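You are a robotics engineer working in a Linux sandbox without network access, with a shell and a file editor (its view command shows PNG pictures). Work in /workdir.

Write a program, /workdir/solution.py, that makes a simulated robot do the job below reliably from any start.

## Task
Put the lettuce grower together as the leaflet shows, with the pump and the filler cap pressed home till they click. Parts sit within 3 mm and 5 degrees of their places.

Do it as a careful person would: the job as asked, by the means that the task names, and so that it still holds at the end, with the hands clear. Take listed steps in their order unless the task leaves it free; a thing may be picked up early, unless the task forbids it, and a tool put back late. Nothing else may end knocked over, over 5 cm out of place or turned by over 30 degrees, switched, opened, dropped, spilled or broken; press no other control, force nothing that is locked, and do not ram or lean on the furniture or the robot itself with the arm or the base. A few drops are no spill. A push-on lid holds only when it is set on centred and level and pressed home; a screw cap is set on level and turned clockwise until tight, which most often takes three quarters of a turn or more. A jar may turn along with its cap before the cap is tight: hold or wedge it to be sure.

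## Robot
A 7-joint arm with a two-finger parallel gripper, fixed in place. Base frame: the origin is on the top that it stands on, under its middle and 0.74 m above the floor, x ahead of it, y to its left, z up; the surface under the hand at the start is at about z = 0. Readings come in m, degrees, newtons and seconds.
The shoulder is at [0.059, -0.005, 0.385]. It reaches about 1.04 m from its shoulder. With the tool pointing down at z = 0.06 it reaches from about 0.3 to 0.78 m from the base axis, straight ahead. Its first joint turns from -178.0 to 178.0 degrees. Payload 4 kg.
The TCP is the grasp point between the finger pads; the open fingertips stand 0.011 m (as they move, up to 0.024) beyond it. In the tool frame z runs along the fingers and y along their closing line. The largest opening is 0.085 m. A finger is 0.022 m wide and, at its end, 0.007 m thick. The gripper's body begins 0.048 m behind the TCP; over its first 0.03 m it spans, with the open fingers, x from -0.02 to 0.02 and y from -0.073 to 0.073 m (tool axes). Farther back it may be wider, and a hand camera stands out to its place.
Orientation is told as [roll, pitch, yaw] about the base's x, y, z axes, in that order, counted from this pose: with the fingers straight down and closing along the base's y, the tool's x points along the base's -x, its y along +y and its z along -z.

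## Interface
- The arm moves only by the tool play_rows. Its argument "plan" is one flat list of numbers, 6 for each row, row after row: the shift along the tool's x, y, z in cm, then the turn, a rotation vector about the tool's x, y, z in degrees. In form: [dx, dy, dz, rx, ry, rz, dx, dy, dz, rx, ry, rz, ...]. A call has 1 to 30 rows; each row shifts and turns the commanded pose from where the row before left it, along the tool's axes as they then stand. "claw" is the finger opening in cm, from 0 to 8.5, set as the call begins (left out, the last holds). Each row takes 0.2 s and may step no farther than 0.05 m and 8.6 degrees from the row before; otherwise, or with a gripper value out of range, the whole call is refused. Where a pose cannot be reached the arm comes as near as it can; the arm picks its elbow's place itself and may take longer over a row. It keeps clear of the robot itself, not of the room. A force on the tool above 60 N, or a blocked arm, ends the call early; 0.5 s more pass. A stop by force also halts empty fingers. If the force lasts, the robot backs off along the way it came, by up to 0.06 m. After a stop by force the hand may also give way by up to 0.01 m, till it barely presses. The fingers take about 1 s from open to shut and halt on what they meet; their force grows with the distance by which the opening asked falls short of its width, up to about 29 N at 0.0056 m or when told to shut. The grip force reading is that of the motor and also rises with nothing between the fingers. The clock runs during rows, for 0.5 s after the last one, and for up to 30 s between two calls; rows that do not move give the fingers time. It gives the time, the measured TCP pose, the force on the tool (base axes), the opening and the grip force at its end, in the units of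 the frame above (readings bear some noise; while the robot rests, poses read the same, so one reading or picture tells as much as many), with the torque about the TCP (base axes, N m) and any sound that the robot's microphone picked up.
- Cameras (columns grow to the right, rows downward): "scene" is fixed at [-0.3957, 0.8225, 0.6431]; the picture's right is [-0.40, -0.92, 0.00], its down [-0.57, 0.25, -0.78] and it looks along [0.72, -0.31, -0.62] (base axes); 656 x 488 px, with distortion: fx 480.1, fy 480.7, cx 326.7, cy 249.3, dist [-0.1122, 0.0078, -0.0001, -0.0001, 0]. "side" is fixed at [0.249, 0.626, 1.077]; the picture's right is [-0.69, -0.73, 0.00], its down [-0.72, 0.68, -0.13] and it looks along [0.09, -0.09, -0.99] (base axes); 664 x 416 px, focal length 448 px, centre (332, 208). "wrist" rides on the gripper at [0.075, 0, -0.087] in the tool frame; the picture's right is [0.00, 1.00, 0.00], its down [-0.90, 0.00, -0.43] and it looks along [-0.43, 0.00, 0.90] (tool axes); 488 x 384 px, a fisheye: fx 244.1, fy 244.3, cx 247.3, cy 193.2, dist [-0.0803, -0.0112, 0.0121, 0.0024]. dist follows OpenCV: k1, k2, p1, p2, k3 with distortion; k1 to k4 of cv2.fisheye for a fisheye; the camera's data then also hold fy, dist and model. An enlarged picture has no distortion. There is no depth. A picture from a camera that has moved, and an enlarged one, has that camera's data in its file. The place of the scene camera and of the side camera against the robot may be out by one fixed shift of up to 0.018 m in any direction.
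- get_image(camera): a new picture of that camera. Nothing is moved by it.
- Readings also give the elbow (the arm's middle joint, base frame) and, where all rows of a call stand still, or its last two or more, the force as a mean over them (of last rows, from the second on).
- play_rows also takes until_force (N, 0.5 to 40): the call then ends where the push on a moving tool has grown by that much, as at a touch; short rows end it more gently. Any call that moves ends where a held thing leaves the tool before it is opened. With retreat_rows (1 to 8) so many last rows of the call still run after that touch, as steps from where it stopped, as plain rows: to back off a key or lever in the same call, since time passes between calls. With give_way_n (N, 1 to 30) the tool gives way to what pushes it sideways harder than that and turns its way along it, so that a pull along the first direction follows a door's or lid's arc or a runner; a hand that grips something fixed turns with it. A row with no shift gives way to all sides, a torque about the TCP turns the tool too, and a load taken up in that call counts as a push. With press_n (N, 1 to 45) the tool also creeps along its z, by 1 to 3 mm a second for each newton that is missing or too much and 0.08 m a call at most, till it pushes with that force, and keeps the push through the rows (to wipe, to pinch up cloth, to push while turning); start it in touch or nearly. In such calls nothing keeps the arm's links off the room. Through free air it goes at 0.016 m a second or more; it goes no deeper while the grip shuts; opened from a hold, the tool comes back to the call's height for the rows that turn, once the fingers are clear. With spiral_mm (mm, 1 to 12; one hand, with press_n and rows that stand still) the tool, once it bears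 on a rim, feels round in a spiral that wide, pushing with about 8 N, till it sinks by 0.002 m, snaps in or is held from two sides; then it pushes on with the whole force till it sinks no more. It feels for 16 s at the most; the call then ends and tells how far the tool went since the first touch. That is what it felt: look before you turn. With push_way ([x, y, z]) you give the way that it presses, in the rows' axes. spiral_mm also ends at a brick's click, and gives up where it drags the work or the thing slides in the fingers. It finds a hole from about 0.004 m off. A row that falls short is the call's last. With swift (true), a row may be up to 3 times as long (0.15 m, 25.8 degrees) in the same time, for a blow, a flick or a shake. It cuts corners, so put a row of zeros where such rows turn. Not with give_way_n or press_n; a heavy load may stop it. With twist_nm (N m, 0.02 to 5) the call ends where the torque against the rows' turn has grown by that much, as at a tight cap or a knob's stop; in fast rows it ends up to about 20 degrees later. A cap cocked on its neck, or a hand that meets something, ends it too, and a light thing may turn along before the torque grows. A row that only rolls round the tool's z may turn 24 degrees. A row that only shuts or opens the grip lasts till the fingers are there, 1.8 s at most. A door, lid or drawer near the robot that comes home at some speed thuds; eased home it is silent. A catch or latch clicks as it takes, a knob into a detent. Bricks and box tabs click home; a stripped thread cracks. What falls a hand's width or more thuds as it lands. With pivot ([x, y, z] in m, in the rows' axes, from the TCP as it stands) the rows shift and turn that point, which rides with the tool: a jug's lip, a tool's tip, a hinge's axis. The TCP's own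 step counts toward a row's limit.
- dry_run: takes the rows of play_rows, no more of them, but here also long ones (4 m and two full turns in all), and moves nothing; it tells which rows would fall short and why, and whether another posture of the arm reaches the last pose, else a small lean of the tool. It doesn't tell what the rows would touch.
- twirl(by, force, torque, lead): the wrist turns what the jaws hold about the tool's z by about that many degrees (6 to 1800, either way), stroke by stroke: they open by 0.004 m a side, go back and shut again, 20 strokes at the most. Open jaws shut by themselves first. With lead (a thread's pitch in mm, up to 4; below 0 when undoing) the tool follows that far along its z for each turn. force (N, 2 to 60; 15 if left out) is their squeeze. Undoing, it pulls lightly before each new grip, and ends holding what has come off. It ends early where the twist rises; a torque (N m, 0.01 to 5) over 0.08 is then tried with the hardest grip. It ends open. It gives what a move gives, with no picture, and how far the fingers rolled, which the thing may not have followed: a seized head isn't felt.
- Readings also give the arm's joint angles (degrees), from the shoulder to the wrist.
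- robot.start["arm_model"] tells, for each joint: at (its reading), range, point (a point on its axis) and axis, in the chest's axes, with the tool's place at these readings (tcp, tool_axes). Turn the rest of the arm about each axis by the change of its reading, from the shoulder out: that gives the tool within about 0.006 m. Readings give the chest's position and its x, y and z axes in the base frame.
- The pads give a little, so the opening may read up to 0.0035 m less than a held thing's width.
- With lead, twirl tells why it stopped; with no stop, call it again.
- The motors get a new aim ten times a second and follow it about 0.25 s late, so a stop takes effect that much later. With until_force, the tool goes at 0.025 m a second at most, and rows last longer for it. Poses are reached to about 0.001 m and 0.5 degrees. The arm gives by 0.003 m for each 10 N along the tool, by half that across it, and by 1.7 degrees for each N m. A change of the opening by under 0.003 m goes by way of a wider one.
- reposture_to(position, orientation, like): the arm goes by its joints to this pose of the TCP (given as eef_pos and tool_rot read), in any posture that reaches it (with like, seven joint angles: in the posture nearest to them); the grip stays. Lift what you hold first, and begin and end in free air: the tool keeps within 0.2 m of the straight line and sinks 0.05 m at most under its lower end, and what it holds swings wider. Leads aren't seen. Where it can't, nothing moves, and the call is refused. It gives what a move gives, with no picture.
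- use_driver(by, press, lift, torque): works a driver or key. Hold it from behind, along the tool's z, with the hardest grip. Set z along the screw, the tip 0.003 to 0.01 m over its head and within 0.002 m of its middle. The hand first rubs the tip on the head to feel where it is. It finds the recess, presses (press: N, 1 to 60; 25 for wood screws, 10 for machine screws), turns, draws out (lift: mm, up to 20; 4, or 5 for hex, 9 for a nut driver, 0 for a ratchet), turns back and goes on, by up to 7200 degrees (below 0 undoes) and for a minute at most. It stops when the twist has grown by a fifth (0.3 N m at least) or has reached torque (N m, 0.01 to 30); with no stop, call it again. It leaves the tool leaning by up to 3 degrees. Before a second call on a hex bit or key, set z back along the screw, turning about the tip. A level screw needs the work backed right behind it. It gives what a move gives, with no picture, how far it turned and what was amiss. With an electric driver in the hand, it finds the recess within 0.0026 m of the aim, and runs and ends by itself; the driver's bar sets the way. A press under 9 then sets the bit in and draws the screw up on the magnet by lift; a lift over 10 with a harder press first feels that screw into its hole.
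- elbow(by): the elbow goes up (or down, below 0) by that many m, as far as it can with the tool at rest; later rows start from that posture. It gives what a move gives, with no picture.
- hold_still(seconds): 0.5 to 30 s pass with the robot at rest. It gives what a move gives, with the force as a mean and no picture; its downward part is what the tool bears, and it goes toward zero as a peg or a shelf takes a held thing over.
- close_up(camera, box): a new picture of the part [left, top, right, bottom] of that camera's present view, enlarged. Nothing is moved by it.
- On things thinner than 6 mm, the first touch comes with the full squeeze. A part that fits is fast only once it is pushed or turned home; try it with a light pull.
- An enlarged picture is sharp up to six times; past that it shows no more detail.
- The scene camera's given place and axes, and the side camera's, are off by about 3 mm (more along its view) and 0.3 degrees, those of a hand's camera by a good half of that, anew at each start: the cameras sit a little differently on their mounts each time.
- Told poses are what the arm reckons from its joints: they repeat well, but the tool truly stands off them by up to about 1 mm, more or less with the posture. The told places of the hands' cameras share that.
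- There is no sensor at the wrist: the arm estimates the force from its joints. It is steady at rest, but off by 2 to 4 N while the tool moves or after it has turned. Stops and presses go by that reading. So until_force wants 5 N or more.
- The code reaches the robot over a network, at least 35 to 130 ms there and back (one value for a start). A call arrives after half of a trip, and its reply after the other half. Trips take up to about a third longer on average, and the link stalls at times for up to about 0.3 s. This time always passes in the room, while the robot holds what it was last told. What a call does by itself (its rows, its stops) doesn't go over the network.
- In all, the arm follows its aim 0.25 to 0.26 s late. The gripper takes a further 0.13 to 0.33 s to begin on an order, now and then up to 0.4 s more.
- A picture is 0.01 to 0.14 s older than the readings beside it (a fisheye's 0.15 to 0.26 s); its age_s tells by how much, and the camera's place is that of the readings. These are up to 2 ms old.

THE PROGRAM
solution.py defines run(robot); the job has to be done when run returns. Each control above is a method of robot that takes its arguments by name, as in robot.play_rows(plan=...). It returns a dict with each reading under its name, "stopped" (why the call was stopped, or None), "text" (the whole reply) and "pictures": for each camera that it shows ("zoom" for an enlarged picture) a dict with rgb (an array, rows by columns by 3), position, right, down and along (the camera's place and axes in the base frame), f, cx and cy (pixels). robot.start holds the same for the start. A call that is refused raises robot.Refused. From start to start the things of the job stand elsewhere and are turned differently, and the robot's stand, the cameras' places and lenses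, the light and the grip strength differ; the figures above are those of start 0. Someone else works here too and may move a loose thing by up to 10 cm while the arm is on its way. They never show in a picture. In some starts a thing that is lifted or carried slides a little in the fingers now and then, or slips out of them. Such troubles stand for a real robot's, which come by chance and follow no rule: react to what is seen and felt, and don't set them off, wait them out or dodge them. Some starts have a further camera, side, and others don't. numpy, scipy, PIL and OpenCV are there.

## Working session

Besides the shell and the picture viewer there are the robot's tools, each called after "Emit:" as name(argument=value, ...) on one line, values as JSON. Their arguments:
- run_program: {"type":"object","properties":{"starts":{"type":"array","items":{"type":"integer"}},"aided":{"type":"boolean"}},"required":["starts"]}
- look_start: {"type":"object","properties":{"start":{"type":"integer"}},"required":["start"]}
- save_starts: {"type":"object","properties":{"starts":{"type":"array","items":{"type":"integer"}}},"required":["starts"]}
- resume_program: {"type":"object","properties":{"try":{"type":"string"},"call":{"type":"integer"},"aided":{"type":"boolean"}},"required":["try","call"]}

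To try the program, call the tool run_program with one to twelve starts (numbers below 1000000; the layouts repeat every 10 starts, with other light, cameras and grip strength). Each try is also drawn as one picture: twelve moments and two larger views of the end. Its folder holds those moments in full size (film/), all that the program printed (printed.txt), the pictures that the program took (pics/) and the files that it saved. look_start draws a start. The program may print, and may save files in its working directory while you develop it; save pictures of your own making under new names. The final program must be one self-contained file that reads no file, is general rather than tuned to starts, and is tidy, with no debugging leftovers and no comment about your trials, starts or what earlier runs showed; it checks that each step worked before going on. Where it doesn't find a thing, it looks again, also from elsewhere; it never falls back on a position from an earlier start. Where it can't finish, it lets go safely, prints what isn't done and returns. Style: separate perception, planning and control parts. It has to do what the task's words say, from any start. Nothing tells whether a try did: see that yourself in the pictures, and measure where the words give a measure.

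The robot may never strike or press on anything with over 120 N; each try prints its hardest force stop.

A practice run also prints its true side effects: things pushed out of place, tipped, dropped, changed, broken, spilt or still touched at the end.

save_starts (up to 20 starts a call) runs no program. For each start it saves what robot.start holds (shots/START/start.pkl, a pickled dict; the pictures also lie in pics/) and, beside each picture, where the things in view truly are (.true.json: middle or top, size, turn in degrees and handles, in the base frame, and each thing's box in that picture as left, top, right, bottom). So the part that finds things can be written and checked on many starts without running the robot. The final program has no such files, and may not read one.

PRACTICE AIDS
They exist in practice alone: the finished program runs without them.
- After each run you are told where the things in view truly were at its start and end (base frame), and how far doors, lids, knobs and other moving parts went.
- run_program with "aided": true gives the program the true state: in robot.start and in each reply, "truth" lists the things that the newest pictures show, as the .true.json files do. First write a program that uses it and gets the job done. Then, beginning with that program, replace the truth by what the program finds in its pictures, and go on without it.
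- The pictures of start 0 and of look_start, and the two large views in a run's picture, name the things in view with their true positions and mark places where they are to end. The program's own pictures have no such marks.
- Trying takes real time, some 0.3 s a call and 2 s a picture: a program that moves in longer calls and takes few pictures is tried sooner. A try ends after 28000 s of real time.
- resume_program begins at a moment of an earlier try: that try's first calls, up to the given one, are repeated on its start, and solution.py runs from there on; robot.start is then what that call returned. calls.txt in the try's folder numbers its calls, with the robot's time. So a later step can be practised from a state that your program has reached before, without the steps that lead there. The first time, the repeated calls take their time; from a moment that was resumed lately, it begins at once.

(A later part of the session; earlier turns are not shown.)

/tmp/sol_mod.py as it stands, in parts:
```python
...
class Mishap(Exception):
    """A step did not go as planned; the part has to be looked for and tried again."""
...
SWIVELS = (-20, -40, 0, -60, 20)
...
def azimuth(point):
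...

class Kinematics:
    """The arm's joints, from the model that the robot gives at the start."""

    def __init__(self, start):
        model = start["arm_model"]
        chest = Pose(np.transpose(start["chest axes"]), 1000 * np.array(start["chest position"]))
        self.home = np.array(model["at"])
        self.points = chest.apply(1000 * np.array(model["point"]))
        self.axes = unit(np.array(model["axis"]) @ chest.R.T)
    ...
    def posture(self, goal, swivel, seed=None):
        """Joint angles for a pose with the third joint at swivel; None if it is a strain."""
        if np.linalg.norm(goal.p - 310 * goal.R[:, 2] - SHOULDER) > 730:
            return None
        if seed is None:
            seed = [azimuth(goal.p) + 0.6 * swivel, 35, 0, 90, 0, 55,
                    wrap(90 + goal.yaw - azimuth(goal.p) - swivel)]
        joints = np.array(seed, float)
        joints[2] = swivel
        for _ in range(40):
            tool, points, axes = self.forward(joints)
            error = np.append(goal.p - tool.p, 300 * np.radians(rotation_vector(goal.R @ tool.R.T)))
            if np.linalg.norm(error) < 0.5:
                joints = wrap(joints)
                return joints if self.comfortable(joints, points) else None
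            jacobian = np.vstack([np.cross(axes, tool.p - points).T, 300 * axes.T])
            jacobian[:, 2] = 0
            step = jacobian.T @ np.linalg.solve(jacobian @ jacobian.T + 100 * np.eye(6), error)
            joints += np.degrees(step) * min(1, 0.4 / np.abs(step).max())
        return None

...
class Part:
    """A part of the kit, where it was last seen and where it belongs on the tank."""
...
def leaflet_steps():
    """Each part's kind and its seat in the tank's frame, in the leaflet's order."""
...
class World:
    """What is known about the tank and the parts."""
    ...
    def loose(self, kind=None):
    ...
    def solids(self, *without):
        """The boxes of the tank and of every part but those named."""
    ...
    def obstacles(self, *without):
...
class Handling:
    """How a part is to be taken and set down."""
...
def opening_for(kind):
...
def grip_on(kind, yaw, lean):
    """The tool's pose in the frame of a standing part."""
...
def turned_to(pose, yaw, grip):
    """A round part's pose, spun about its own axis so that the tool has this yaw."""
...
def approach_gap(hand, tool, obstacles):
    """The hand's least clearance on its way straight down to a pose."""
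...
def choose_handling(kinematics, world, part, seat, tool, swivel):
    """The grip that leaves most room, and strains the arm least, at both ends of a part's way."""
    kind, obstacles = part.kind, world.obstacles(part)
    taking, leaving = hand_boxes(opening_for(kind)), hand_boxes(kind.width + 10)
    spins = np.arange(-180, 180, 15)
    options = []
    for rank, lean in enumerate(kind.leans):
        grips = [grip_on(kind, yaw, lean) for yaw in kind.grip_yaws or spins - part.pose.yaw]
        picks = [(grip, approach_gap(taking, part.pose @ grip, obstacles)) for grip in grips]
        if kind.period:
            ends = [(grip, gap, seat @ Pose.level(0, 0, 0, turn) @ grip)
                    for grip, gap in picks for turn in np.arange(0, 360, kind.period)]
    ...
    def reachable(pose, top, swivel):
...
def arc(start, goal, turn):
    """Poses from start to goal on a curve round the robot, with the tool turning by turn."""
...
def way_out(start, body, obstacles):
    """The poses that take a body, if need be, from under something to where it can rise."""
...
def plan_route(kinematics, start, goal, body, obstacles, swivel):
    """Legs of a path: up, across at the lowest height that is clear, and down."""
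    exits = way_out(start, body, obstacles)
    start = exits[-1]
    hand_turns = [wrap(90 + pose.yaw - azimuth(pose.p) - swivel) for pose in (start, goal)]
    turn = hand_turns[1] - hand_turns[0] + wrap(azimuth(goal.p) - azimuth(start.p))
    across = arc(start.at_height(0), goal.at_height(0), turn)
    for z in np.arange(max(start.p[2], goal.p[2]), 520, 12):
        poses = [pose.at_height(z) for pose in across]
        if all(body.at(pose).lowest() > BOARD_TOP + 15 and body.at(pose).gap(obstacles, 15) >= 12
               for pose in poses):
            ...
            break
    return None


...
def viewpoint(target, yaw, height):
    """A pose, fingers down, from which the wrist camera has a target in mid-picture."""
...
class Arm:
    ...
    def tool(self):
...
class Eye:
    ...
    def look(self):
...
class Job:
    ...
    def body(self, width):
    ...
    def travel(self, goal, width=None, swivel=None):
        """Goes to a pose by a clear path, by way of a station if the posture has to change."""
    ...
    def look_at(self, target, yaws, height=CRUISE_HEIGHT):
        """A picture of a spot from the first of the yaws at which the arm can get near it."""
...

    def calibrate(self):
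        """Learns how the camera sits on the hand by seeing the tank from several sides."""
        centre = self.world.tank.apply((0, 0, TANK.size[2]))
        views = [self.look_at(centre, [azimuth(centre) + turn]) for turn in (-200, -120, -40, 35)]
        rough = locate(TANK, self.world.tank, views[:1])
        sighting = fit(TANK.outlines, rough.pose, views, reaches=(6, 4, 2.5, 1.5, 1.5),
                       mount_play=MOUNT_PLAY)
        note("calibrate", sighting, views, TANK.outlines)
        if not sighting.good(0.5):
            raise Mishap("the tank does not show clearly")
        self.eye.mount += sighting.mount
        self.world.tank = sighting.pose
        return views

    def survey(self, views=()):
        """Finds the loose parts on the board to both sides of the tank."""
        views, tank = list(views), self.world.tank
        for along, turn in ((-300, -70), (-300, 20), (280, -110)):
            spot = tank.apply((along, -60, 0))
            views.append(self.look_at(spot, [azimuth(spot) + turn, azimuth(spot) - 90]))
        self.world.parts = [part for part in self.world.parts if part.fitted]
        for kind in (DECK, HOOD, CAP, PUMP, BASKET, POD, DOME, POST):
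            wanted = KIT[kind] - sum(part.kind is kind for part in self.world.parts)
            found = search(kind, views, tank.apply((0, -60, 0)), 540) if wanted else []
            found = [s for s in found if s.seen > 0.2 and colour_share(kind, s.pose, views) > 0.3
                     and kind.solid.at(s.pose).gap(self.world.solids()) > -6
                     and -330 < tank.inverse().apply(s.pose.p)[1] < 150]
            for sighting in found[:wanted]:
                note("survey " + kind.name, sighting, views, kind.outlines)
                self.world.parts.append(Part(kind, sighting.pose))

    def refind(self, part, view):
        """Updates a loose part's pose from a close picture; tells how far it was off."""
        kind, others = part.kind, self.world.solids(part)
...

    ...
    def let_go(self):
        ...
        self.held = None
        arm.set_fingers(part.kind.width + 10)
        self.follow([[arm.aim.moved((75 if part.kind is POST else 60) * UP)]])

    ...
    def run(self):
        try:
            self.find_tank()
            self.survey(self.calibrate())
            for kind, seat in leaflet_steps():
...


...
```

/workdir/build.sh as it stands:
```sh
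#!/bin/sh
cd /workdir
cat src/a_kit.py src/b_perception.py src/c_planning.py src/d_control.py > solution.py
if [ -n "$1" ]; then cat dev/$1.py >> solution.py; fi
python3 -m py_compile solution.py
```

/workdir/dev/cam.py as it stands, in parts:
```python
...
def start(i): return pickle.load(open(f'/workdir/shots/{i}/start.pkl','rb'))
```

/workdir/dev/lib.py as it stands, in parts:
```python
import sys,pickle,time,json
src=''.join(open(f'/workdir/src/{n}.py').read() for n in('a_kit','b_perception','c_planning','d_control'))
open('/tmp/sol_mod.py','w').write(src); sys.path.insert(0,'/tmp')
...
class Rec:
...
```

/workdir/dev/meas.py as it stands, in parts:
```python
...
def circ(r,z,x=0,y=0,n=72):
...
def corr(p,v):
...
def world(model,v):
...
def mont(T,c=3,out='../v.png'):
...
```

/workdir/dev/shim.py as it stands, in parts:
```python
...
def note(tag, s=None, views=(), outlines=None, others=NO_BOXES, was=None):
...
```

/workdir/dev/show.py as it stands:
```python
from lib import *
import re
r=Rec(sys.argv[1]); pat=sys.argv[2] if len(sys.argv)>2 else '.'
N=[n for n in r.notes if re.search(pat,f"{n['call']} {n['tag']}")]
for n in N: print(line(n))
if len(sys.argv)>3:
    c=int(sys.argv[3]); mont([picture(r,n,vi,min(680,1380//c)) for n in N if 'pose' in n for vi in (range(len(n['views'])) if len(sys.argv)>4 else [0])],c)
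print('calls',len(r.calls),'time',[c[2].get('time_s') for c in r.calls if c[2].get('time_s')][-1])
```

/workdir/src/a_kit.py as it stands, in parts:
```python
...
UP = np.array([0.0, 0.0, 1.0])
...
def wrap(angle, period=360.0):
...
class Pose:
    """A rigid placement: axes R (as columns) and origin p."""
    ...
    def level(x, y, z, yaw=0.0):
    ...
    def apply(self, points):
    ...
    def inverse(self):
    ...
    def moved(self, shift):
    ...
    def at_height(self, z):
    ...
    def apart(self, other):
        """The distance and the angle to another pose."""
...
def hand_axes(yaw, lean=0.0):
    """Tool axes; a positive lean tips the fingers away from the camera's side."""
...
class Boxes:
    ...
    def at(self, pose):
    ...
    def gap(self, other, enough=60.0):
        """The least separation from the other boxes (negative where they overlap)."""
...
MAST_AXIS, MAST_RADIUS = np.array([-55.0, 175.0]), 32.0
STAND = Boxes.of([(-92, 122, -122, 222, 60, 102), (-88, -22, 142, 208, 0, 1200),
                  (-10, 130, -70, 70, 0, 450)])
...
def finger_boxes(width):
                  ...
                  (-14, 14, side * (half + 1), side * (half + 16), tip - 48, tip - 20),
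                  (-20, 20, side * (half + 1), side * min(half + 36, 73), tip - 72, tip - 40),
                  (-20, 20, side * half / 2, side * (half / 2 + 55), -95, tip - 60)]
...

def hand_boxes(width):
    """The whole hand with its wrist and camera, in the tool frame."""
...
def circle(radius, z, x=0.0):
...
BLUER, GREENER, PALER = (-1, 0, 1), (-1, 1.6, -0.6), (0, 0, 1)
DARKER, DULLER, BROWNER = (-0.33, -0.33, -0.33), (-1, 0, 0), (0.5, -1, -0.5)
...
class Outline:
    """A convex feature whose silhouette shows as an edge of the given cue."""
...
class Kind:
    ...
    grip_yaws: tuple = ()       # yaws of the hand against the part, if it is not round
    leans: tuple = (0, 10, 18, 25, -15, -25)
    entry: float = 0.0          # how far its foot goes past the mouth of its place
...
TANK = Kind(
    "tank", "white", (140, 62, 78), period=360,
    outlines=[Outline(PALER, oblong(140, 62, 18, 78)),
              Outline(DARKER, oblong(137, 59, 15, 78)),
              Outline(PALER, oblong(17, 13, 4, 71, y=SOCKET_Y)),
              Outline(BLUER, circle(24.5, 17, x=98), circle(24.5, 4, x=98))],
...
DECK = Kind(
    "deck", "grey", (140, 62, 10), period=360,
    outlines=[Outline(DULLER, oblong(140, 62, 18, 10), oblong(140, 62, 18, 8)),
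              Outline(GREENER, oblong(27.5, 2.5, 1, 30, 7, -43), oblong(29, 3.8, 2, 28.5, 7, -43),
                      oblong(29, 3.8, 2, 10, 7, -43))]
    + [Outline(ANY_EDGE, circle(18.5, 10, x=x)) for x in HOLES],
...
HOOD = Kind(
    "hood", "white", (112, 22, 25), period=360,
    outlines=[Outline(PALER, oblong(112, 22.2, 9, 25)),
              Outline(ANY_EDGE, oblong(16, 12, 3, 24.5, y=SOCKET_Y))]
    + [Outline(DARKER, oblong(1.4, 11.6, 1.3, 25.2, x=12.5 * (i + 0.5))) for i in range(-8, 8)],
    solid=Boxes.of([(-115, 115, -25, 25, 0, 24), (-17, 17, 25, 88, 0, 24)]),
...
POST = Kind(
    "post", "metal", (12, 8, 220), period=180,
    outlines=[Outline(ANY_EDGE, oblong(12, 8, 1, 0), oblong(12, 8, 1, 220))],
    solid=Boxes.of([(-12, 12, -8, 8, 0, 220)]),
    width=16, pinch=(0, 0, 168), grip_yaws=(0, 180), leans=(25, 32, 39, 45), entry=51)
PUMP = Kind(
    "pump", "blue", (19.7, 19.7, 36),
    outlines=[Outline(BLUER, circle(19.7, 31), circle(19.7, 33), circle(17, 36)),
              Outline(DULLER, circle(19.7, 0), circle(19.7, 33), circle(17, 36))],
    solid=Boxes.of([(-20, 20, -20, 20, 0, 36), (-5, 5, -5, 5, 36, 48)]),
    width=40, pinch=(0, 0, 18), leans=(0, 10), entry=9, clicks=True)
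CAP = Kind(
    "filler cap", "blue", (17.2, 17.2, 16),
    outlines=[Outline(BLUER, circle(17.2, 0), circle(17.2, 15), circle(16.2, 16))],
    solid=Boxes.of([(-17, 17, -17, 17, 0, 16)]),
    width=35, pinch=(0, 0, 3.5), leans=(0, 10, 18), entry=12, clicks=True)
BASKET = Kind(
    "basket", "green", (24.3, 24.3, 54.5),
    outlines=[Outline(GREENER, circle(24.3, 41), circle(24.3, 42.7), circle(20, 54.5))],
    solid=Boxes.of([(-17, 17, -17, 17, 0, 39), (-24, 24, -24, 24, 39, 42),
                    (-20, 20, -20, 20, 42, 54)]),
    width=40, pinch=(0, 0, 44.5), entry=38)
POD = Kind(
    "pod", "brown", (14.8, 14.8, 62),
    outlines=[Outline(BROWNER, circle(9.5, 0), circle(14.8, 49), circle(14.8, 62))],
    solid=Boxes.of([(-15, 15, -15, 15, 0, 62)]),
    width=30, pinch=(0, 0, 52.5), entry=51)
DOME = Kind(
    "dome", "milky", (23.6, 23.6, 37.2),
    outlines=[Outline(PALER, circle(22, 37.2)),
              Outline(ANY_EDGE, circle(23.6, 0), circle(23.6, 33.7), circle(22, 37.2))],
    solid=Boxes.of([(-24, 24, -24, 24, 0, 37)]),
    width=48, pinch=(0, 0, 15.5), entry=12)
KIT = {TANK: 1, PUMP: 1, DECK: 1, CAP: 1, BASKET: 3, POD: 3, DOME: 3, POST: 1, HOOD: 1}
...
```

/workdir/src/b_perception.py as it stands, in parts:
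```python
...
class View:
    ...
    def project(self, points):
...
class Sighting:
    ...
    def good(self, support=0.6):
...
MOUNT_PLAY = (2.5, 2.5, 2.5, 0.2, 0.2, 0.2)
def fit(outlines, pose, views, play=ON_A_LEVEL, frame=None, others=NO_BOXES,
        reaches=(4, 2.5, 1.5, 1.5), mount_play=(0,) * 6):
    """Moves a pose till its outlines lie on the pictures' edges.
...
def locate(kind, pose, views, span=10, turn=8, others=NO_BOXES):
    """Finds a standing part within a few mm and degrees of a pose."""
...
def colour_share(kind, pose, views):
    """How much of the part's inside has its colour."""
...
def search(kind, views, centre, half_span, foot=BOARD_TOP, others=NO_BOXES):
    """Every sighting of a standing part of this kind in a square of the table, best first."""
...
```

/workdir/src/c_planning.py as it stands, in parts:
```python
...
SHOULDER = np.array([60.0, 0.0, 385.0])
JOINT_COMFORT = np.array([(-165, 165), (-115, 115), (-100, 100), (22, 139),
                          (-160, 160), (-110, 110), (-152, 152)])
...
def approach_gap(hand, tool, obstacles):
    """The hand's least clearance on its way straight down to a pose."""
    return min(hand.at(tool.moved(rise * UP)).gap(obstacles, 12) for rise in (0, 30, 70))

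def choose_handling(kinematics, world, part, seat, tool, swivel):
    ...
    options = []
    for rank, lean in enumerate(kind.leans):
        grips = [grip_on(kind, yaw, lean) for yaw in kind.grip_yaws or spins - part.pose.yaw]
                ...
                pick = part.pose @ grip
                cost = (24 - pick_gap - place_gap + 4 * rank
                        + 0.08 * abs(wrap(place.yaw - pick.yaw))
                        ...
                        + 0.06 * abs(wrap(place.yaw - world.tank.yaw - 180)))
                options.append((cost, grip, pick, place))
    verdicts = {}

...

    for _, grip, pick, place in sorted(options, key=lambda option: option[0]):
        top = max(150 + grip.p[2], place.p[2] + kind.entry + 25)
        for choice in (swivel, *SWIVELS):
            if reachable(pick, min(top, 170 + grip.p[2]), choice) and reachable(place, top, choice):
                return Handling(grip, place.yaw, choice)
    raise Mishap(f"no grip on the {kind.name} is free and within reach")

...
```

```bash
cd /workdir/dev; python3 show.py 012; python3 - <<'E'
from lib import *
r=Rec('012')
for i,c in enumerate(r.calls):
    print(i,c[0],c[2].get('time_s'),c[2].get('eef_pos'),c[2].get('tool_rot'),c[2].get('joint angles'))
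E
```

```text
  14 calibrate         s0.61 f0.53 v1.00 at [322.1 407.9  12. ] y-179.9 m [-0.24  1.36  4.16 -0.03  0.08 -0.01]
  23 survey deck       s0.81 f0.61 v0.77 err [ 1.2 -0.6  0. ] y0.3 tilt 0.0/0
  23 survey hood       s0.45 f0.42 v0.51 err [ 3.5 -0.2  0.3] y0.1 tilt 0.0/0
  23 survey filler cap s0.61 f0.58 v0.91 err [-1.3 -1.3  0. ] y0.0 tilt 0.0/0
  23 survey pump       s0.70 f0.69 v0.74 err [ 0.6 -2.3  0. ] y0.0 tilt 0.0/0
  23 survey basket     s0.62 f0.54 v0.95 err [-4.3  2.3 -0.5] y0.0 tilt 0.0/0
  23 survey basket     s0.61 f0.54 v0.91 err [-5.7  2.2 -0.5] y0.0 tilt 0.0/0
  23 survey basket     s0.57 f0.53 v0.99 err [-3.3  1.7 -0.5] y0.0 tilt 0.0/0
  23 survey pod        s0.82 f0.90 v1.00 err [-0.9  0.4  0. ] y0.0 tilt 0.0/0
  23 survey pod        s0.78 f0.66 v0.85 err [-1.2  0.5  0. ] y0.0 tilt 0.0/0
  23 survey pod        s0.74 f0.52 v1.00 err [-0.2  0.1  0. ] y0.0 tilt 0.0/0
  23 survey dome       s0.53 f0.54 v0.86 err [-2.8 -0.8  0. ] y0.0 tilt 0.0/0
  23 survey dome       s0.52 f0.51 v0.99 err [-1.  -3.1  0. ] y0.0 tilt 0.0/0
  23 survey dome       s0.46 f0.44 v0.98 err [-0.8 -3.2  0. ] y0.0 tilt 0.0/0
  23 survey post       s0.81 f0.64 v0.70 err [-2.8 -0.3  0. ] y4.1 tilt 0.0/0
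  23 mishap: no grip on the pump is free and within reach
calls 23 time 59.8
0 get_image None None None None
1 play_rows 2.6 [0.418, 0.15, 0.3505] [0.0, 0.0, 0.0] [-13.6, 20.9, -48.9, 99.6, 16.9, 67.3, 140.0]
2 reposture_to 11.7 [0.3441, 0.4248, 0.3502] [-0.2, 0.0, -142.6] [44.9, 31.3, -18.8, 76.3, 9.9, 73.9, -26.5]
3 play_rows 12.5 [0.3442, 0.4247, 0.3502] [-0.2, 0.0, -142.6] [44.9, 31.3, -18.9, 76.3, 9.9, 73.9, -26.5]
4 get_image None None None None
5 reposture_to 17.1 [0.3074, 0.4329, 0.35] [-0.1, 0.1, -62.7] [47.3, 30.1, -21.1, 78.9, 10.7, 73.0, 48.4]
6 play_rows 17.9 [0.3074, 0.4328, 0.3498] [-0.1, 0.1, -62.7] [47.3, 30.1, -21.0, 78.9, 10.7, 73.0, 48.4]
7 get_image None None None None
8 reposture_to 22.8 [0.2937, 0.3987, 0.3501] [0.3, 0.0, 17.3] [46.2, 24.9, -19.6, 86.9, 8.5, 69.5, 130.3]
9 play_rows 23.6 [0.2936, 0.3988, 0.3498] [0.2, 0.0, 17.3] [46.3, 24.9, -19.5, 86.8, 8.5, 69.5, 130.3]
10 get_image None None None None
11 reposture_to 38.5 [0.3224, 0.3776, 0.3497] [0.1, -0.2, 92.4] [43.6, 24.3, -16.6, 87.3, 7.0, 69.3, -148.9]
12 play_rows 39.2 [0.3223, 0.3776, 0.3496] [0.1, -0.2, 92.4] [43.6, 24.3, -16.6, 87.3, 7.0, 69.3, -148.9]
13 get_image None None None None
14 reposture_to 52.8 [0.5221, 0.442, 0.3498] [0.2, 0.2, -30.5] [37.3, 52.1, -21.3, 37.5, 16.4, 92.1, 99.4]
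15 play_rows 53.6 [0.522, 0.4421, 0.3499] [0.2, 0.2, -30.5] [37.3, 52.1, -21.3, 37.5, 16.4, 92.1, 99.3]
16 get_image None None None None
17 reposture_to 55.5 [0.5212, 0.4437, 0.3499] [0.1, 0.2, -50.3] [38.5, 51.8, -17.9, 37.4, 13.8, 92.0, 80.4]
18 play_rows 56.2 [0.5213, 0.4436, 0.3501] [0.1, 0.2, -50.2] [38.4, 51.8, -17.9, 37.5, 13.9, 92.0, 80.5]
19 get_image None None None None
20 reposture_to 59.1 [-0.0078, 0.4839, 0.3499] [0.3, -0.3, -18.0] [84.6, 28.7, -21.5, 81.2, 11.1, 72.0, 54.8]
21 play_rows 59.8 [-0.008, 0.4839, 0.3496] [0.2, -0.2, -18.0] [84.6, 28.8, -21.6, 81.2, 11.0, 72.1, 54.8]
22 get_image None None None None
```

```bash
cd /workdir/dev
python3 - <<'E'
from meas import *
a=pickle.load(open('../runs/005_start0/log.pkl','rb'));cam=pickle.load(open('cam0.pkl','rb'))
b=pickle.load(open('../runs/004_start0/log.pkl','rb'));c=pickle.load(open('../runs/008_start0/log.pkl','rb'))
def g(p,X,h):
    q=corr(p,cam);u=project(q,np.array(X));w=h*p['f']/np.linalg.norm(np.array(X)-p['position']);k=170/w
    im=cv2.warpAffine(np.ascontiguousarray(p['rgb'][...,::-1]),np.array([[k,0,170-u[0]*k],[0,k,170-u[1]*k]]),(340,340),flags=cv2.INTER_CUBIC)
    return np.clip((im/255.)**0.6*255,0,255).astype(np.uint8),q,u,k
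T=[]
for p,X in[(a['basket60_z'],[.522,.353,.04]),(a['pod-120'],[.522,.353,.04]),(c['basket1_prez'],[.602,.353,.04]),(c['basket1_heldz'],None)]:
    if X is None: T.append(cv2.resize(np.clip((p['rgb'][...,::-1]/255.)**0.6*255,0,255).astype(np.uint8),(340,340)));continue
    im,q,u,k=g(p,X,0.045)
    for r,z in((12,0),(17.5,38)):
        for w in (project(q,(circ(r,z+12,X[0]*1000,X[1]*1000,36))/1000)-u)*k+170: cv2.circle(im,tuple(map(int,w.round())),1,(255,0,255),-1)
    T.append(im)
for n in('pump_prez','pump_heldz','cap_heldz'):
    p=pickle.load(open('../runs/007_start0/log.pkl','rb'))[n];T.append(cv2.resize(np.clip((p['rgb'][...,::-1]/255.)**0.6*255,0,255).astype(np.uint8),(340,340)))
T.append(cv2.resize(np.clip((c['dome1_heldz']['rgb'][...,::-1]/255.)**0.6*255,0,255).astype(np.uint8),(340,340)))
mont(T,4)
E
```

```text
(no output)
```

View /workdir/v.png

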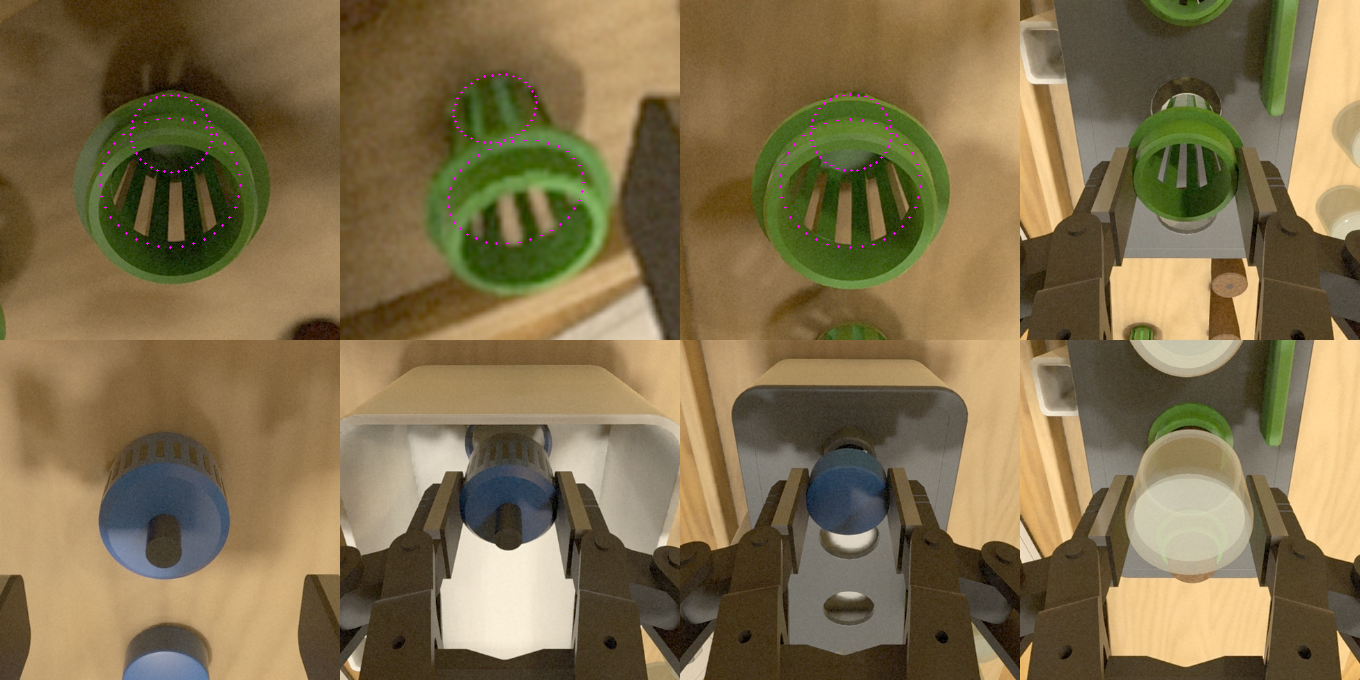

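```bash
cd /workdir; cat > dev/ed.py <<'E'
def sub(f,*pairs):
    p=f'/workdir/src/{f}.py'; s=open(p).read()
    for a,b in zip(pairs[::2],pairs[1::2]):
        assert s.count(a)==1,(s.count(a),a[:80])
        s=s.replace(a,b)
    open(p,'w').write(s)
def block(f,start,end,new):
    p=f'/workdir/src/{f}.py'; s=open(p).read(); assert s.count(start)==1,(s.count(start),start)
    i=s.index(start); j=s.index(end,i+len(start)) if end else len(s)
    open(p,'w').write(s[:i]+new+s[j:])
E
cd dev; python3 - <<'E'
from ed import *
sub('a_kit',"tip - 72, tip - 40)","tip - 72, tip - 48)",
"width=40, pinch=(0, 0, 18)","width=40, pinch=(0, 0, 20)",
"""[Outline(BLUER, circle(17.2, 0), circle(17.2, 15), circle(16.2, 16))],""",
"""[Outline(BLUER, circle(17.2, 15), circle(16.2, 16)),
              Outline(DULLER, circle(17.2, 0), circle(17.2, 15), circle(16.2, 16))],""",
"""circle(24.3, 42.7), circle(20, 54.5))],""","""circle(24.3, 42.7), circle(20, 54.5)),
              Outline(DARKER, circle(17.3, 54.5))],""",
"leans: tuple = (0, 10, 18, 25, -15, -25)","leans: tuple = (0, 10, -10, 18, -18, 25, -25)")
sub('c_planning',"wrap(90 + goal.yaw - azimuth(goal.p) - swivel)]","wrist_turn(goal, swivel)]",
"""    hand_turns = [wrap(90 + pose.yaw - azimuth(pose.p) - swivel) for pose in (start, goal)]
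    turn = hand_turns[1] - hand_turns[0] + wrap(azimuth(goal.p) - azimuth(start.p))
""","""    turn = (wrist_turn(goal, swivel) - wrist_turn(start, swivel)
            + wrap(azimuth(goal.p) - azimuth(start.p)))
""",
"""class Kinematics:""",'''def wrist_turn(tool, swivel):
    """Roughly the last joint's angle at a pose; it decides which way round the hand may turn."""
    return wrap(180 + tool.yaw - azimuth(tool.p) + 0.4 * swivel)


class Kinematics:''',
"hand_boxes(kind.width + 10)","hand_boxes(kind.width + 8)")
block('d_control',"    def calibrate(self):","    def refind(self",'''    def calibrate(self):
        """Learns how the camera sits on the hand by seeing the tank from several sides."""
        centre, views = self.world.tank.apply((0, 0, TANK.size[2])), []
        for turn in (-290, -210, -130, -50):
            self.travel(viewpoint(centre, azimuth(centre) + turn, 215))
            views.append(self.eye.look())
        rough = locate(TANK, self.world.tank, views)
        sighting = fit(TANK.outlines, rough.pose, views, reaches=(6, 4, 2.5, 1.5, 1.5),
                       mount_play=MOUNT_PLAY)
        note("calibrate", sighting, views, TANK.outlines)
        if not sighting.good(0.5):
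            raise Mishap("the tank does not show clearly")
        self.eye.mount += sighting.mount
        self.world.tank = sighting.pose

    def survey(self):
        """Finds the loose parts on the board to both sides of the tank."""
        views, tank = [], self.world.tank
        spots = [tank.apply((*spot, 0)) for spot in ((-330, 40), (-280, -170), (0, -90), (280, -60))]
        for spot in sorted(spots, key=azimuth):
            views.append(self.look_at(spot, [azimuth(spot) - 150, azimuth(spot) - 90]))
        self.world.parts = [part for part in self.world.parts if part.fitted]
        for kind in (DECK, HOOD, CAP, PUMP, BASKET, POD, DOME, POST):
            wanted = KIT[kind] - sum(part.kind is kind for part in self.world.parts)
            found = search(kind, views, tank.apply((0, -60, 0)), 540) if wanted else []
            found = [s for s in found if s.seen > 0.2 and colour_share(kind, s.pose, views) > 0.3
                     and kind.solid.at(s.pose).gap(self.world.solids()) > -6
                     and -330 < tank.inverse().apply(s.pose.p)[1] < 150]
            for sighting in found[:wanted]:
                note("survey " + kind.name, sighting, views, kind.outlines)
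                self.world.parts.append(Part(kind, sighting.pose))

''')
sub('d_control',"self.survey(self.calibrate())","self.survey()\n            self.calibrate()",
"part.kind.width + 10","part.kind.width + 8")
E
cat > plan_test.py <<'E'
from lib import *
def world_for(dx,dy):
    w=World(); L=lambda x,y,yaw=180:Pose.level(x+dx,y+dy,12,yaw); w.tank=L(322,408)
    w.parts=[Part(DECK,L(88,448,-90)),Part(HOOD,L(-92.5,453,-90)),Part(PUMP,L(217,548,0)),Part(CAP,L(297,548,0)),Part(POST,L(687,553))]
    w.parts+=[Part(DOME,L(x,553,0)) for x in(402,487,572)]+[Part(POD,L(x,443,0)) for x in(517,597,677)]+[Part(BASKET,L(x,353,0)) for x in(522,602,682)]
    return w
if __name__=='__main__':
  K=Kinematics(pickle.load(open('../shots/0/start.pkl','rb')))
  for off in((0,0),(50,-150)):
    w=world_for(*off); tool=Pose(hand_axes(0),(322+off[0],408+off[1],215)); sw=-20
    for kind,seat in leaflet_steps():
        t=time.time(); part=min(w.loose(kind),key=lambda p:p.pose.apart(w.tank)[0]); seat=w.tank@seat
        try: h=choose_handling(K,w,part,seat,tool,sw)
        except Mishap as m: print(m); part.fitted=True; part.pose=seat; continue
        pick=part.pose@h.grip; hover=pick.moved(60*UP); sw=h.swivel
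        r1=plan_route(K,tool,hover,hand_boxes(opening_for(kind)),w.obstacles(),sw)
        place=(turned_to(seat,h.place_yaw,h.grip)@h.grip) if not kind.period else min((seat@Pose.level(0,0,0,a)@h.grip for a in np.arange(0,360,kind.period)),key=lambda t:abs(wrap(t.yaw-h.place_yaw)))
        r2=plan_route(K,pick,place.moved((kind.entry+16)*UP),hand_boxes(kind.width)+kind.solid.at(h.grip.inverse()),w.obstacles(part),sw)
        print(f"{kind.name:10s} yaw {pick.yaw:4.0f}->{place.yaw:4.0f} lean {180-pick.tilt:3.0f} sw {sw} gaps {approach_gap(hand_boxes(opening_for(kind)),pick,w.obstacles(part)):.0f} {approach_gap(hand_boxes(kind.width+8),place,w.obstacles(part)):.0f}",
              'z',r1 and round(r1[-2][0].p[2]),r2 and (round(r2[-2][0].p[2]),len(r2)),K.posture(pick,sw)[[3,5,6]].round(),K.posture(place,sw)[[3,5,6]].round(),round(time.time()-t,1))
        part.fitted=True; part.pose=seat; tool=place.moved(60*UP)
E
python3 plan_test.py
```

```text
pump       yaw   -0->  -0 lean   0 sw -20 gaps 9 1 z 215 (147, 3) [79. 44. 88.] [108.  27.  80.] 0.1
deck       yaw   90->  -0 lean   0 sw -40 gaps 12 7 z 134 (142, 3) [107.  39. 125.] [90. 51. 86.] 0.0
filler cap yaw   -0->  -0 lean   0 sw -40 gaps 8 8 z 178 (148, 3) [71. 55. 84.] [107.  42.  69.] 0.2
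basket     yaw   -0->  -0 lean   0 sw -40 gaps 12 8 z 180 (174, 3) [ 75.  55. 113.] [102.  44.  79.] 0.4
basket     yaw   -0->  -0 lean   0 sw -40 gaps 12 7 z 180 (174, 3) [ 56.  64. 125.] [94. 49. 90.] 0.4
basket     yaw   -0->  -0 lean  10 sw -40 gaps 12 8 z 180 (175, 3) [ 50.  61. 125.] [92. 50. 83.] 0.5
pod        yaw   -0->  -0 lean   0 sw -40 gaps 12 3 z 181 (201, 3) [ 60.  63. 113.] [102.  45.  81.] 0.5
pod        yaw   -0->  -0 lean   0 sw -40 gaps 12 3 z 194 (201, 3) [ 37.  74. 127.] [94. 50. 92.] 0.5
pod        yaw   60->  60 lean  10 sw 20 gaps 12 3 z 194 (201, 3) [  32.   65. -145.] [  98.   32. -141.] 0.5
dome       yaw   45->  45 lean   0 sw -40 gaps 12 6 z None (173, 3) [ 55.  63. 145.] [102.  45. 126.] 0.4
dome       yaw  -15-> -15 lean   0 sw -40 gaps 12 5 z 193 (173, 3) [36. 72. 99.] [94. 50. 77.] 0.5
dome       yaw   15->   0 lean  10 sw -40 gaps 12 8 z 193 (174, 3) [ 31.  67. 131.] [92. 50. 85.] 0.5
post       yaw   -0->  -0 lean  39 sw -40 gaps 12 12 z 271 (334, 3) [ 37.  65. 101.] [125.  63.  30.] 0.1
hood       yaw   -0-> -90 lean   0 sw -40 gaps 12 12 z 279 (294, 3) [101.  41.  26.] [97. 58. 12.] 0.1
pump       yaw   -0->  -0 lean   0 sw -20 gaps 9 1 z 215 (147, 3) [106.  28.  86.] [128.  16.  66.] 0.1
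deck       yaw   90->  -0 lean   0 sw -40 gaps 12 7 z 134 (142, 5) [135.  33.  94.] [109.  41.  92.] 0.1
filler cap yaw   -0->  -0 lean   0 sw -40 gaps 8 8 z 178 (160, 3) [96. 43. 80.] [127.  31.  71.] 0.2
basket     yaw   -0->  -0 lean   0 sw -40 gaps 12 8 z 180 (174, 3) [ 83.  52. 125.] [119.  35.  86.] 0.4
basket     yaw   -0->  -0 lean   0 sw -40 gaps 12 7 z 180 (174, 3) [ 63.  61. 137.] [109.  41. 100.] 0.5
basket     yaw   -0->  -0 lean   0 sw -60 gaps 12 9 z 180 (174, 3) [ 34.  80. 146.] [97. 60. 99.] 0.4
pod        yaw   -0->  -0 lean   0 sw -60 gaps 12 3 z 180 (201, 3) [ 74.  68. 112.] [119.  50.  75.] 0.4
pod        yaw   -0->  -0 lean   0 sw -60 gaps 12 3 z 194 (201, 3) [ 53.  74. 127.] [109.  55.  88.] 0.5
pod        yaw   -0->  -0 lean  10 sw -60 gaps 12 3 z 194 (201, 3) [ 45.  70. 129.] [107.  57.  83.] 0.4
dome       yaw  -45-> -45 lean   0 sw -60 gaps 12 6 z 194 (173, 3) [80. 64. 46.] [119.  50.  30.] 0.4
dome       yaw  -30-> -30 lean   0 sw -60 gaps 11 6 z 193 (173, 3) [63. 69. 76.] [109.  55.  58.] 0.6
dome       yaw   -0->  -0 lean   0 sw -60 gaps 12 8 z 193 (173, 3) [ 39.  76. 124.] [ 97.  61. 100.] 0.5
post       yaw   -0->  -0 lean  25 sw -60 gaps 12 12 z 274 (337, 3) [ 44.  71. 116.] [137.  46.  55.] 0.1
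hood       yaw   -0-> -90 lean   0 sw -60 gaps 12 12 z 282 None [131.  56. -10.] [110.  57.  19.] 0.2
```

```bash
cd /workdir/dev; python3 - <<'E'
from ed import *
sub('c_planning',"gap(obstacles, 12) for rise in (0, 30, 70))","gap(obstacles, 8) for rise in (0, 30, 70))",
"cost = (24 - pick_gap - place_gap + 4 * rank","cost = (16 - pick_gap - place_gap + 0.25 * abs(lean - kind.leans[0])",
"for rank, lean in enumerate(kind.leans):","for lean in kind.leans:",
"(-100, 100), (22, 139)","(-100, 100), (26, 139)",
"""                options.append((cost, grip, pick, place))
""","""                options += [(cost + 6 * (choice != swivel) + 0.1 * abs(choice + 30),
                             grip, pick, place, choice) for choice in (swivel, *SWIVELS)]
""",
"""    for _, grip, pick, place in sorted(options, key=lambda option: option[0]):
        top = max(150 + grip.p[2], place.p[2] + kind.entry + 25)
        for choice in (swivel, *SWIVELS):
            if reachable(pick, min(top, 170 + grip.p[2]), choice) and reachable(place, top, choice):
                return Handling(grip, place.yaw, choice)
""","""    for _, grip, pick, place, choice in sorted(options, key=lambda option: option[0]):
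        top = max(150 + grip.p[2], place.p[2] + kind.entry + 25)
        if reachable(pick, top, choice) and reachable(place, top, choice):
            return Handling(grip, place.yaw, choice)
""")
E
python3 plan_test.py; python3 - <<'E'
from plan_test import *
K=Kinematics(pickle.load(open('../shots/0/start.pkl','rb')))
w=world_for(50,-150); w.parts=[p for p in w.parts if p.kind is HOOD]; part=w.parts[0]
g=grip_on(HOOD,90,0); pick=part.pose@g; body=hand_boxes(34)+HOOD.solid.at(g.inverse())
ex=way_out(pick,body,w.obstacles(part)); print([e.p for e in ex])
goal=(w.tank@Pose(p=(0,0,219))@g).moved(37*UP)
for sw in(-20,-40,-60):
  for p in arc(ex[-1].at_height(goal.p[2]),goal,-90)[::3]:
    q=K.posture(p,sw); print(sw,p.p,round(body.at(p).gap(w.obstacles(part))),q if q is None else q.round())
E
```

```text
pump       yaw   -0->  -0 lean   0 sw -20 gaps 8 1 z 215 (147, 3) [79. 44. 88.] [108.  27.  80.] 0.1
deck       yaw   90->  -0 lean   0 sw -40 gaps 8 7 z 134 (142, 3) [107.  39. 125.] [90. 51. 86.] 0.1
filler cap yaw   -0->  -0 lean   0 sw -40 gaps 8 8 z 178 (148, 3) [71. 55. 84.] [107.  42.  69.] 0.2
basket     yaw   -0->  -0 lean   0 sw -40 gaps 8 8 z 180 (174, 3) [ 75.  55. 113.] [102.  44.  79.] 0.4
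basket     yaw   -0->  -0 lean   0 sw -40 gaps 8 7 z 180 (174, 3) [ 56.  64. 125.] [94. 49. 90.] 0.4
basket     yaw   -0->  -0 lean  10 sw -40 gaps 8 8 z 180 (175, 3) [ 50.  61. 125.] [92. 50. 83.] 0.4
pod        yaw   -0->  -0 lean   0 sw -40 gaps 8 3 z 181 (201, 3) [ 60.  63. 113.] [102.  45.  81.] 0.5
pod        yaw   -0->  -0 lean   0 sw -40 gaps 8 3 z 194 (201, 3) [ 37.  74. 127.] [94. 50. 92.] 0.5
pod        yaw   -0->  -0 lean  18 sw -40 gaps 8 2 z 194 (202, 3) [ 44.  61. 115.] [98. 51. 70.] 0.4
dome       yaw   -0->  -0 lean   0 sw -40 gaps 8 4 z 195 (173, 3) [ 55.  63. 100.] [102.  45.  81.] 0.4
dome       yaw  -15-> -15 lean   0 sw -40 gaps 8 5 z 193 (173, 3) [36. 72. 99.] [94. 50. 77.] 0.4
dome       yaw   15->   0 lean  10 sw -40 gaps 8 8 z 193 (174, 3) [ 31.  67. 131.] [92. 50. 85.] 0.4
post       yaw   -0->  -0 lean  45 sw -40 gaps 8 8 z 270 (333, 3) [44. 64. 90.] [127.  71.  21.] 0.1
hood       yaw   -0-> -90 lean   0 sw -40 gaps 8 8 z 278 (294, 3) [101.  41.  26.] [97. 58. 12.] 0.0
pump       yaw   -0->  -0 lean   0 sw -20 gaps 8 1 z 215 (147, 3) [106.  28.  86.] [128.  16.  66.] 0.1
deck       yaw   90->  -0 lean   0 sw -40 gaps 8 7 z 134 (142, 5) [135.  33.  94.] [109.  41.  92.] 0.1
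filler cap yaw   -0->  -0 lean   0 sw -40 gaps 8 8 z 178 (160, 3) [96. 43. 80.] [127.  31.  71.] 0.1
basket     yaw   -0->  -0 lean   0 sw -40 gaps 8 8 z 180 (174, 3) [ 83.  52. 125.] [119.  35.  86.] 0.4
basket     yaw   -0->  -0 lean   0 sw -40 gaps 8 7 z 180 (174, 3) [ 63.  61. 137.] [109.  41. 100.] 0.4
basket     yaw   -0->  -0 lean  10 sw -40 gaps 8 8 z 180 (175, 3) [ 56.  57. 136.] [107.  40.  90.] 0.4
pod        yaw   -0->  -0 lean   0 sw -40 gaps 8 3 z 181 (201, 3) [ 74.  56. 121.] [119.  36.  90.] 0.5
pod        yaw   -0->  -0 lean   0 sw -40 gaps 8 3 z 194 (201, 3) [ 53.  67. 133.] [109.  41. 102.] 0.4
pod        yaw   -0->  -0 lean  10 sw -40 gaps 8 3 z 194 (201, 3) [ 46.  63. 134.] [107.  41.  93.] 0.4
dome       yaw   -0->  -0 lean   0 sw -40 gaps 8 4 z 194 (173, 3) [ 80.  51. 100.] [119.  36.  90.] 0.4
dome       yaw  -15-> -15 lean   0 sw -40 gaps 8 5 z 193 (173, 3) [63. 59. 99.] [109.  41.  87.] 0.4
dome       yaw   -0->  -0 lean   0 sw -40 gaps 8 8 z 193 (173, 3) [ 39.  70. 129.] [ 97.  48. 113.] 0.3
post       yaw   -0->  -0 lean  25 sw -40 gaps 8 8 z 274 (337, 3) [ 45.  63. 120.] [138.  34.  59.] 0.1
hood       yaw   -0-> -90 lean   0 sw -60 gaps 8 8 z 282 None [131.  56. -10.] [110.  57.  19.] 0.2
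[array([ -4.5, 303. ,  37.6])]
-20 [ -4.5 303.  293.6] -20 None
-20 [ 67.6 324.1 293.6] 23 [ 71.  12. -20. 117.   5.  52.  68.]
-20 [146.  327.5 293.6] 60 [ 58.  14. -20. 115.   6.  52.  63.]
-20 [226.1 311.4 293.6] 60 [ 45.  15. -20. 113.   7.  53.  57.]
-20 [303.2 275.4 293.6] 60 [ 32.  17. -20. 110.   7.  54.  52.]
-20 [372.  220.  293.6] 60 [ 19.  19. -20. 108.   8.  55.  47.]
-40 [ -4.5 303.  293.6] -20 None
-40 [ 67.6 324.1 293.6] 23 [ 55.  15. -40. 117.  12.  53.  61.]
-40 [146.  327.5 293.6] 60 [ 43.  17. -40. 114.  13.  54.  55.]
-40 [226.1 311.4 293.6] 60 [ 30.  19. -40. 112.  15.  54.  49.]
-40 [303.2 275.4 293.6] 60 [ 18.  21. -40. 110.  16.  55.  43.]
-40 [372.  220.  293.6] 60 [  5.  22. -40. 107.  17.  57.  37.]
-60 [ -4.5 303.  293.6] -20 [ 53.  18. -60. 119.  19.  54.  57.]
-60 [ 67.6 324.1 293.6] 23 [ 41.  20. -60. 116.  22.  55.  50.]
-60 [146.  327.5 293.6] 60 [ 29.  23. -60. 114.  24.  56.  43.]
-60 [226.1 311.4 293.6] 60 [ 17.  25. -60. 112.  26.  58.  37.]
-60 [303.2 275.4 293.6] 60 [  5.  27. -60. 109.  28.  59.  31.]
-60 [372.  220.  293.6] 60 [ -7.  30. -60. 107.  29.  61.  25.]
```

```bash
cd /workdir; sed -i 's/(-88, -22, 142, 208, 0, 1200)/(-88, -22, 142, 208, 60, 1200)/' src/a_kit.py; cd dev; python3 plan_test.py | tail -2; cd ..; ./build.sh shim
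```

```text
post       yaw   -0->  -0 lean  25 sw -40 gaps 8 8 z 274 (337, 3) [ 45.  63. 120.] [138.  34.  59.] 0.0
hood       yaw   -0-> -90 lean   0 sw -60 gaps 8 8 z 282 (294, 5) [131.  56. -10.] [110.  57.  19.] 0.1
```

Emit:
run_program(starts=[0], aided=true)

```text
start 0: the program ran to its end; ended at 57 s after 31 calls; force stops 0; side effects: none; picture: runs/013_start0/film.png
truly, at the start (base frame, m): grow deck middle [0.088, 0.448, 0.027], turned -90.0 degrees; net basket middle [0.522, 0.353, 0.04], turned -180.0 degrees; seed pod middle [0.517, 0.443, 0.043], turned -180.0 degrees; clear dome middle [0.402, 0.553, 0.031], turned -180.0 degrees; net basket middle [0.602, 0.353, 0.04], turned -180.0 degrees; seed pod middle [0.597, 0.443, 0.043], turned -180.0 degrees; clear dome middle [0.487, 0.553, 0.031], turned -180.0 degrees; net basket middle [0.682, 0.353, 0.04], turned -180.0 degrees; seed pod middle [0.677, 0.443, 0.043], turned -180.0 degrees; clear dome middle [0.572, 0.553, 0.031], turned -180.0 degrees; lamp post middle [0.687, 0.553, 0.122], turned -180.0 degrees; lamp hood middle [-0.062, 0.453, 0.024], turned -90.0 degrees; water pump middle [0.217, 0.548, 0.036], turned -180.0 degrees; filler cap middle [0.297, 0.548, 0.02], turned -180.0 degrees; grower leaflet middle [0.371, 0.114, 0.133], turned -169.0 degrees; grower tank middle [0.322, 0.395, 0.051], turned -180.0 degrees
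truly, at the end (base frame, m): grow deck middle [0.088, 0.448, 0.027], turned -90.0 degrees; net basket middle [0.522, 0.353, 0.04], turned -180.0 degrees; seed pod middle [0.517, 0.443, 0.043], turned -180.0 degrees; clear dome middle [0.402, 0.553, 0.031], turned -180.0 degrees; net basket middle [0.602, 0.353, 0.04], turned -180.0 degrees; seed pod middle [0.597, 0.443, 0.043], turned -180.0 degrees; clear dome middle [0.487, 0.553, 0.031], turned -180.0 degrees; net basket middle [0.682, 0.353, 0.04], turned -180.0 degrees; seed pod middle [0.677, 0.443, 0.043], turned -180.0 degrees; clear dome middle [0.572, 0.553, 0.031], turned -180.0 degrees; lamp post middle [0.687, 0.553, 0.122], turned -180.0 degrees; lamp hood middle [-0.062, 0.453, 0.024], turned -90.0 degrees; water pump middle [0.217, 0.548, 0.036], turned -180.0 degrees; filler cap middle [0.297, 0.548, 0.02], turned -180.0 degrees; grower board middle [0.312, 0.453, 0.019], turned -180.0 degrees; grower tank middle [0.322, 0.395, 0.051], turned -180.0 degrees
Not done: the pump is not where it was
```

```bash
cd /workdir/dev; python3 show.py 013 | cut -c1-150; python3 show.py 013 'calib|refind' 4 all >/dev/null
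```

```text
  14 survey deck       s0.83 f0.83 v0.98 err [-1.1 -1.5  0. ] y0.3 tilt 0.0/0
  14 survey hood       s0.48 f0.45 v1.00 err [-64.8  -2.9   0.3] y-179.8 tilt 0.0/0
  14 survey filler cap s0.89 f0.87 v1.00 err [-1.6 -0.5  0. ] y0.0 tilt 0.0/0
  14 survey pump       s0.75 f0.75 v1.00 err [-0.9 -0.5  0. ] y0.0 tilt 0.0/0
  14 survey basket     s0.65 f0.60 v0.61 err [-1.4  0.6 -0.5] y0.0 tilt 0.0/0
  14 survey basket     s0.65 f0.59 v0.79 err [-2.7  0.7 -0.5] y0.0 tilt 0.0/0
  14 survey basket     s0.61 f0.52 v0.85 err [-2.   0.7 -0.5] y0.0 tilt 0.0/0
  14 survey pod        s0.90 f0.90 v0.80 err [-1.9 -0.2  0. ] y0.0 tilt 0.0/0
  14 survey pod        s0.87 f0.92 v0.89 err [-1.7 -0.2  0. ] y0.0 tilt 0.0/0
  14 survey pod        s0.79 f0.82 v0.88 err [-1.9 -0.2  0. ] y0.0 tilt 0.0/0
  14 survey dome       s0.68 f0.71 v1.00 err [-2.  -0.2  0. ] y0.0 tilt 0.0/0
  14 survey dome       s0.61 f0.62 v1.00 err [-3.2 -0.7  0. ] y0.0 tilt 0.0/0
  14 survey dome       s0.53 f0.52 v1.00 err [-0.7  0.4  0. ] y0.0 tilt 0.0/0
  14 survey post       s0.69 f0.36 v0.75 err [ 7.9 -1.  -0. ] y-2.2 tilt 0.0/0
  22 calibrate         s0.83 f0.70 v0.97 at [322.  407.7  12. ] y-179.9 m [ 0.2   0.83  1.67 -0.16  0.09 -0.01]
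  24 refind pump       s0.82 f0.77 v1.00 err [-0.7 -0.6  0. ] y0.0 tilt 0.0/0
  30 refind pump       s0.48 f0.42 v1.00 err [-0.1 -1.   0. ] y0.0 tilt 0.0/0
  30 mishap: the pump is not where it was
calls 30 time 57.1
```

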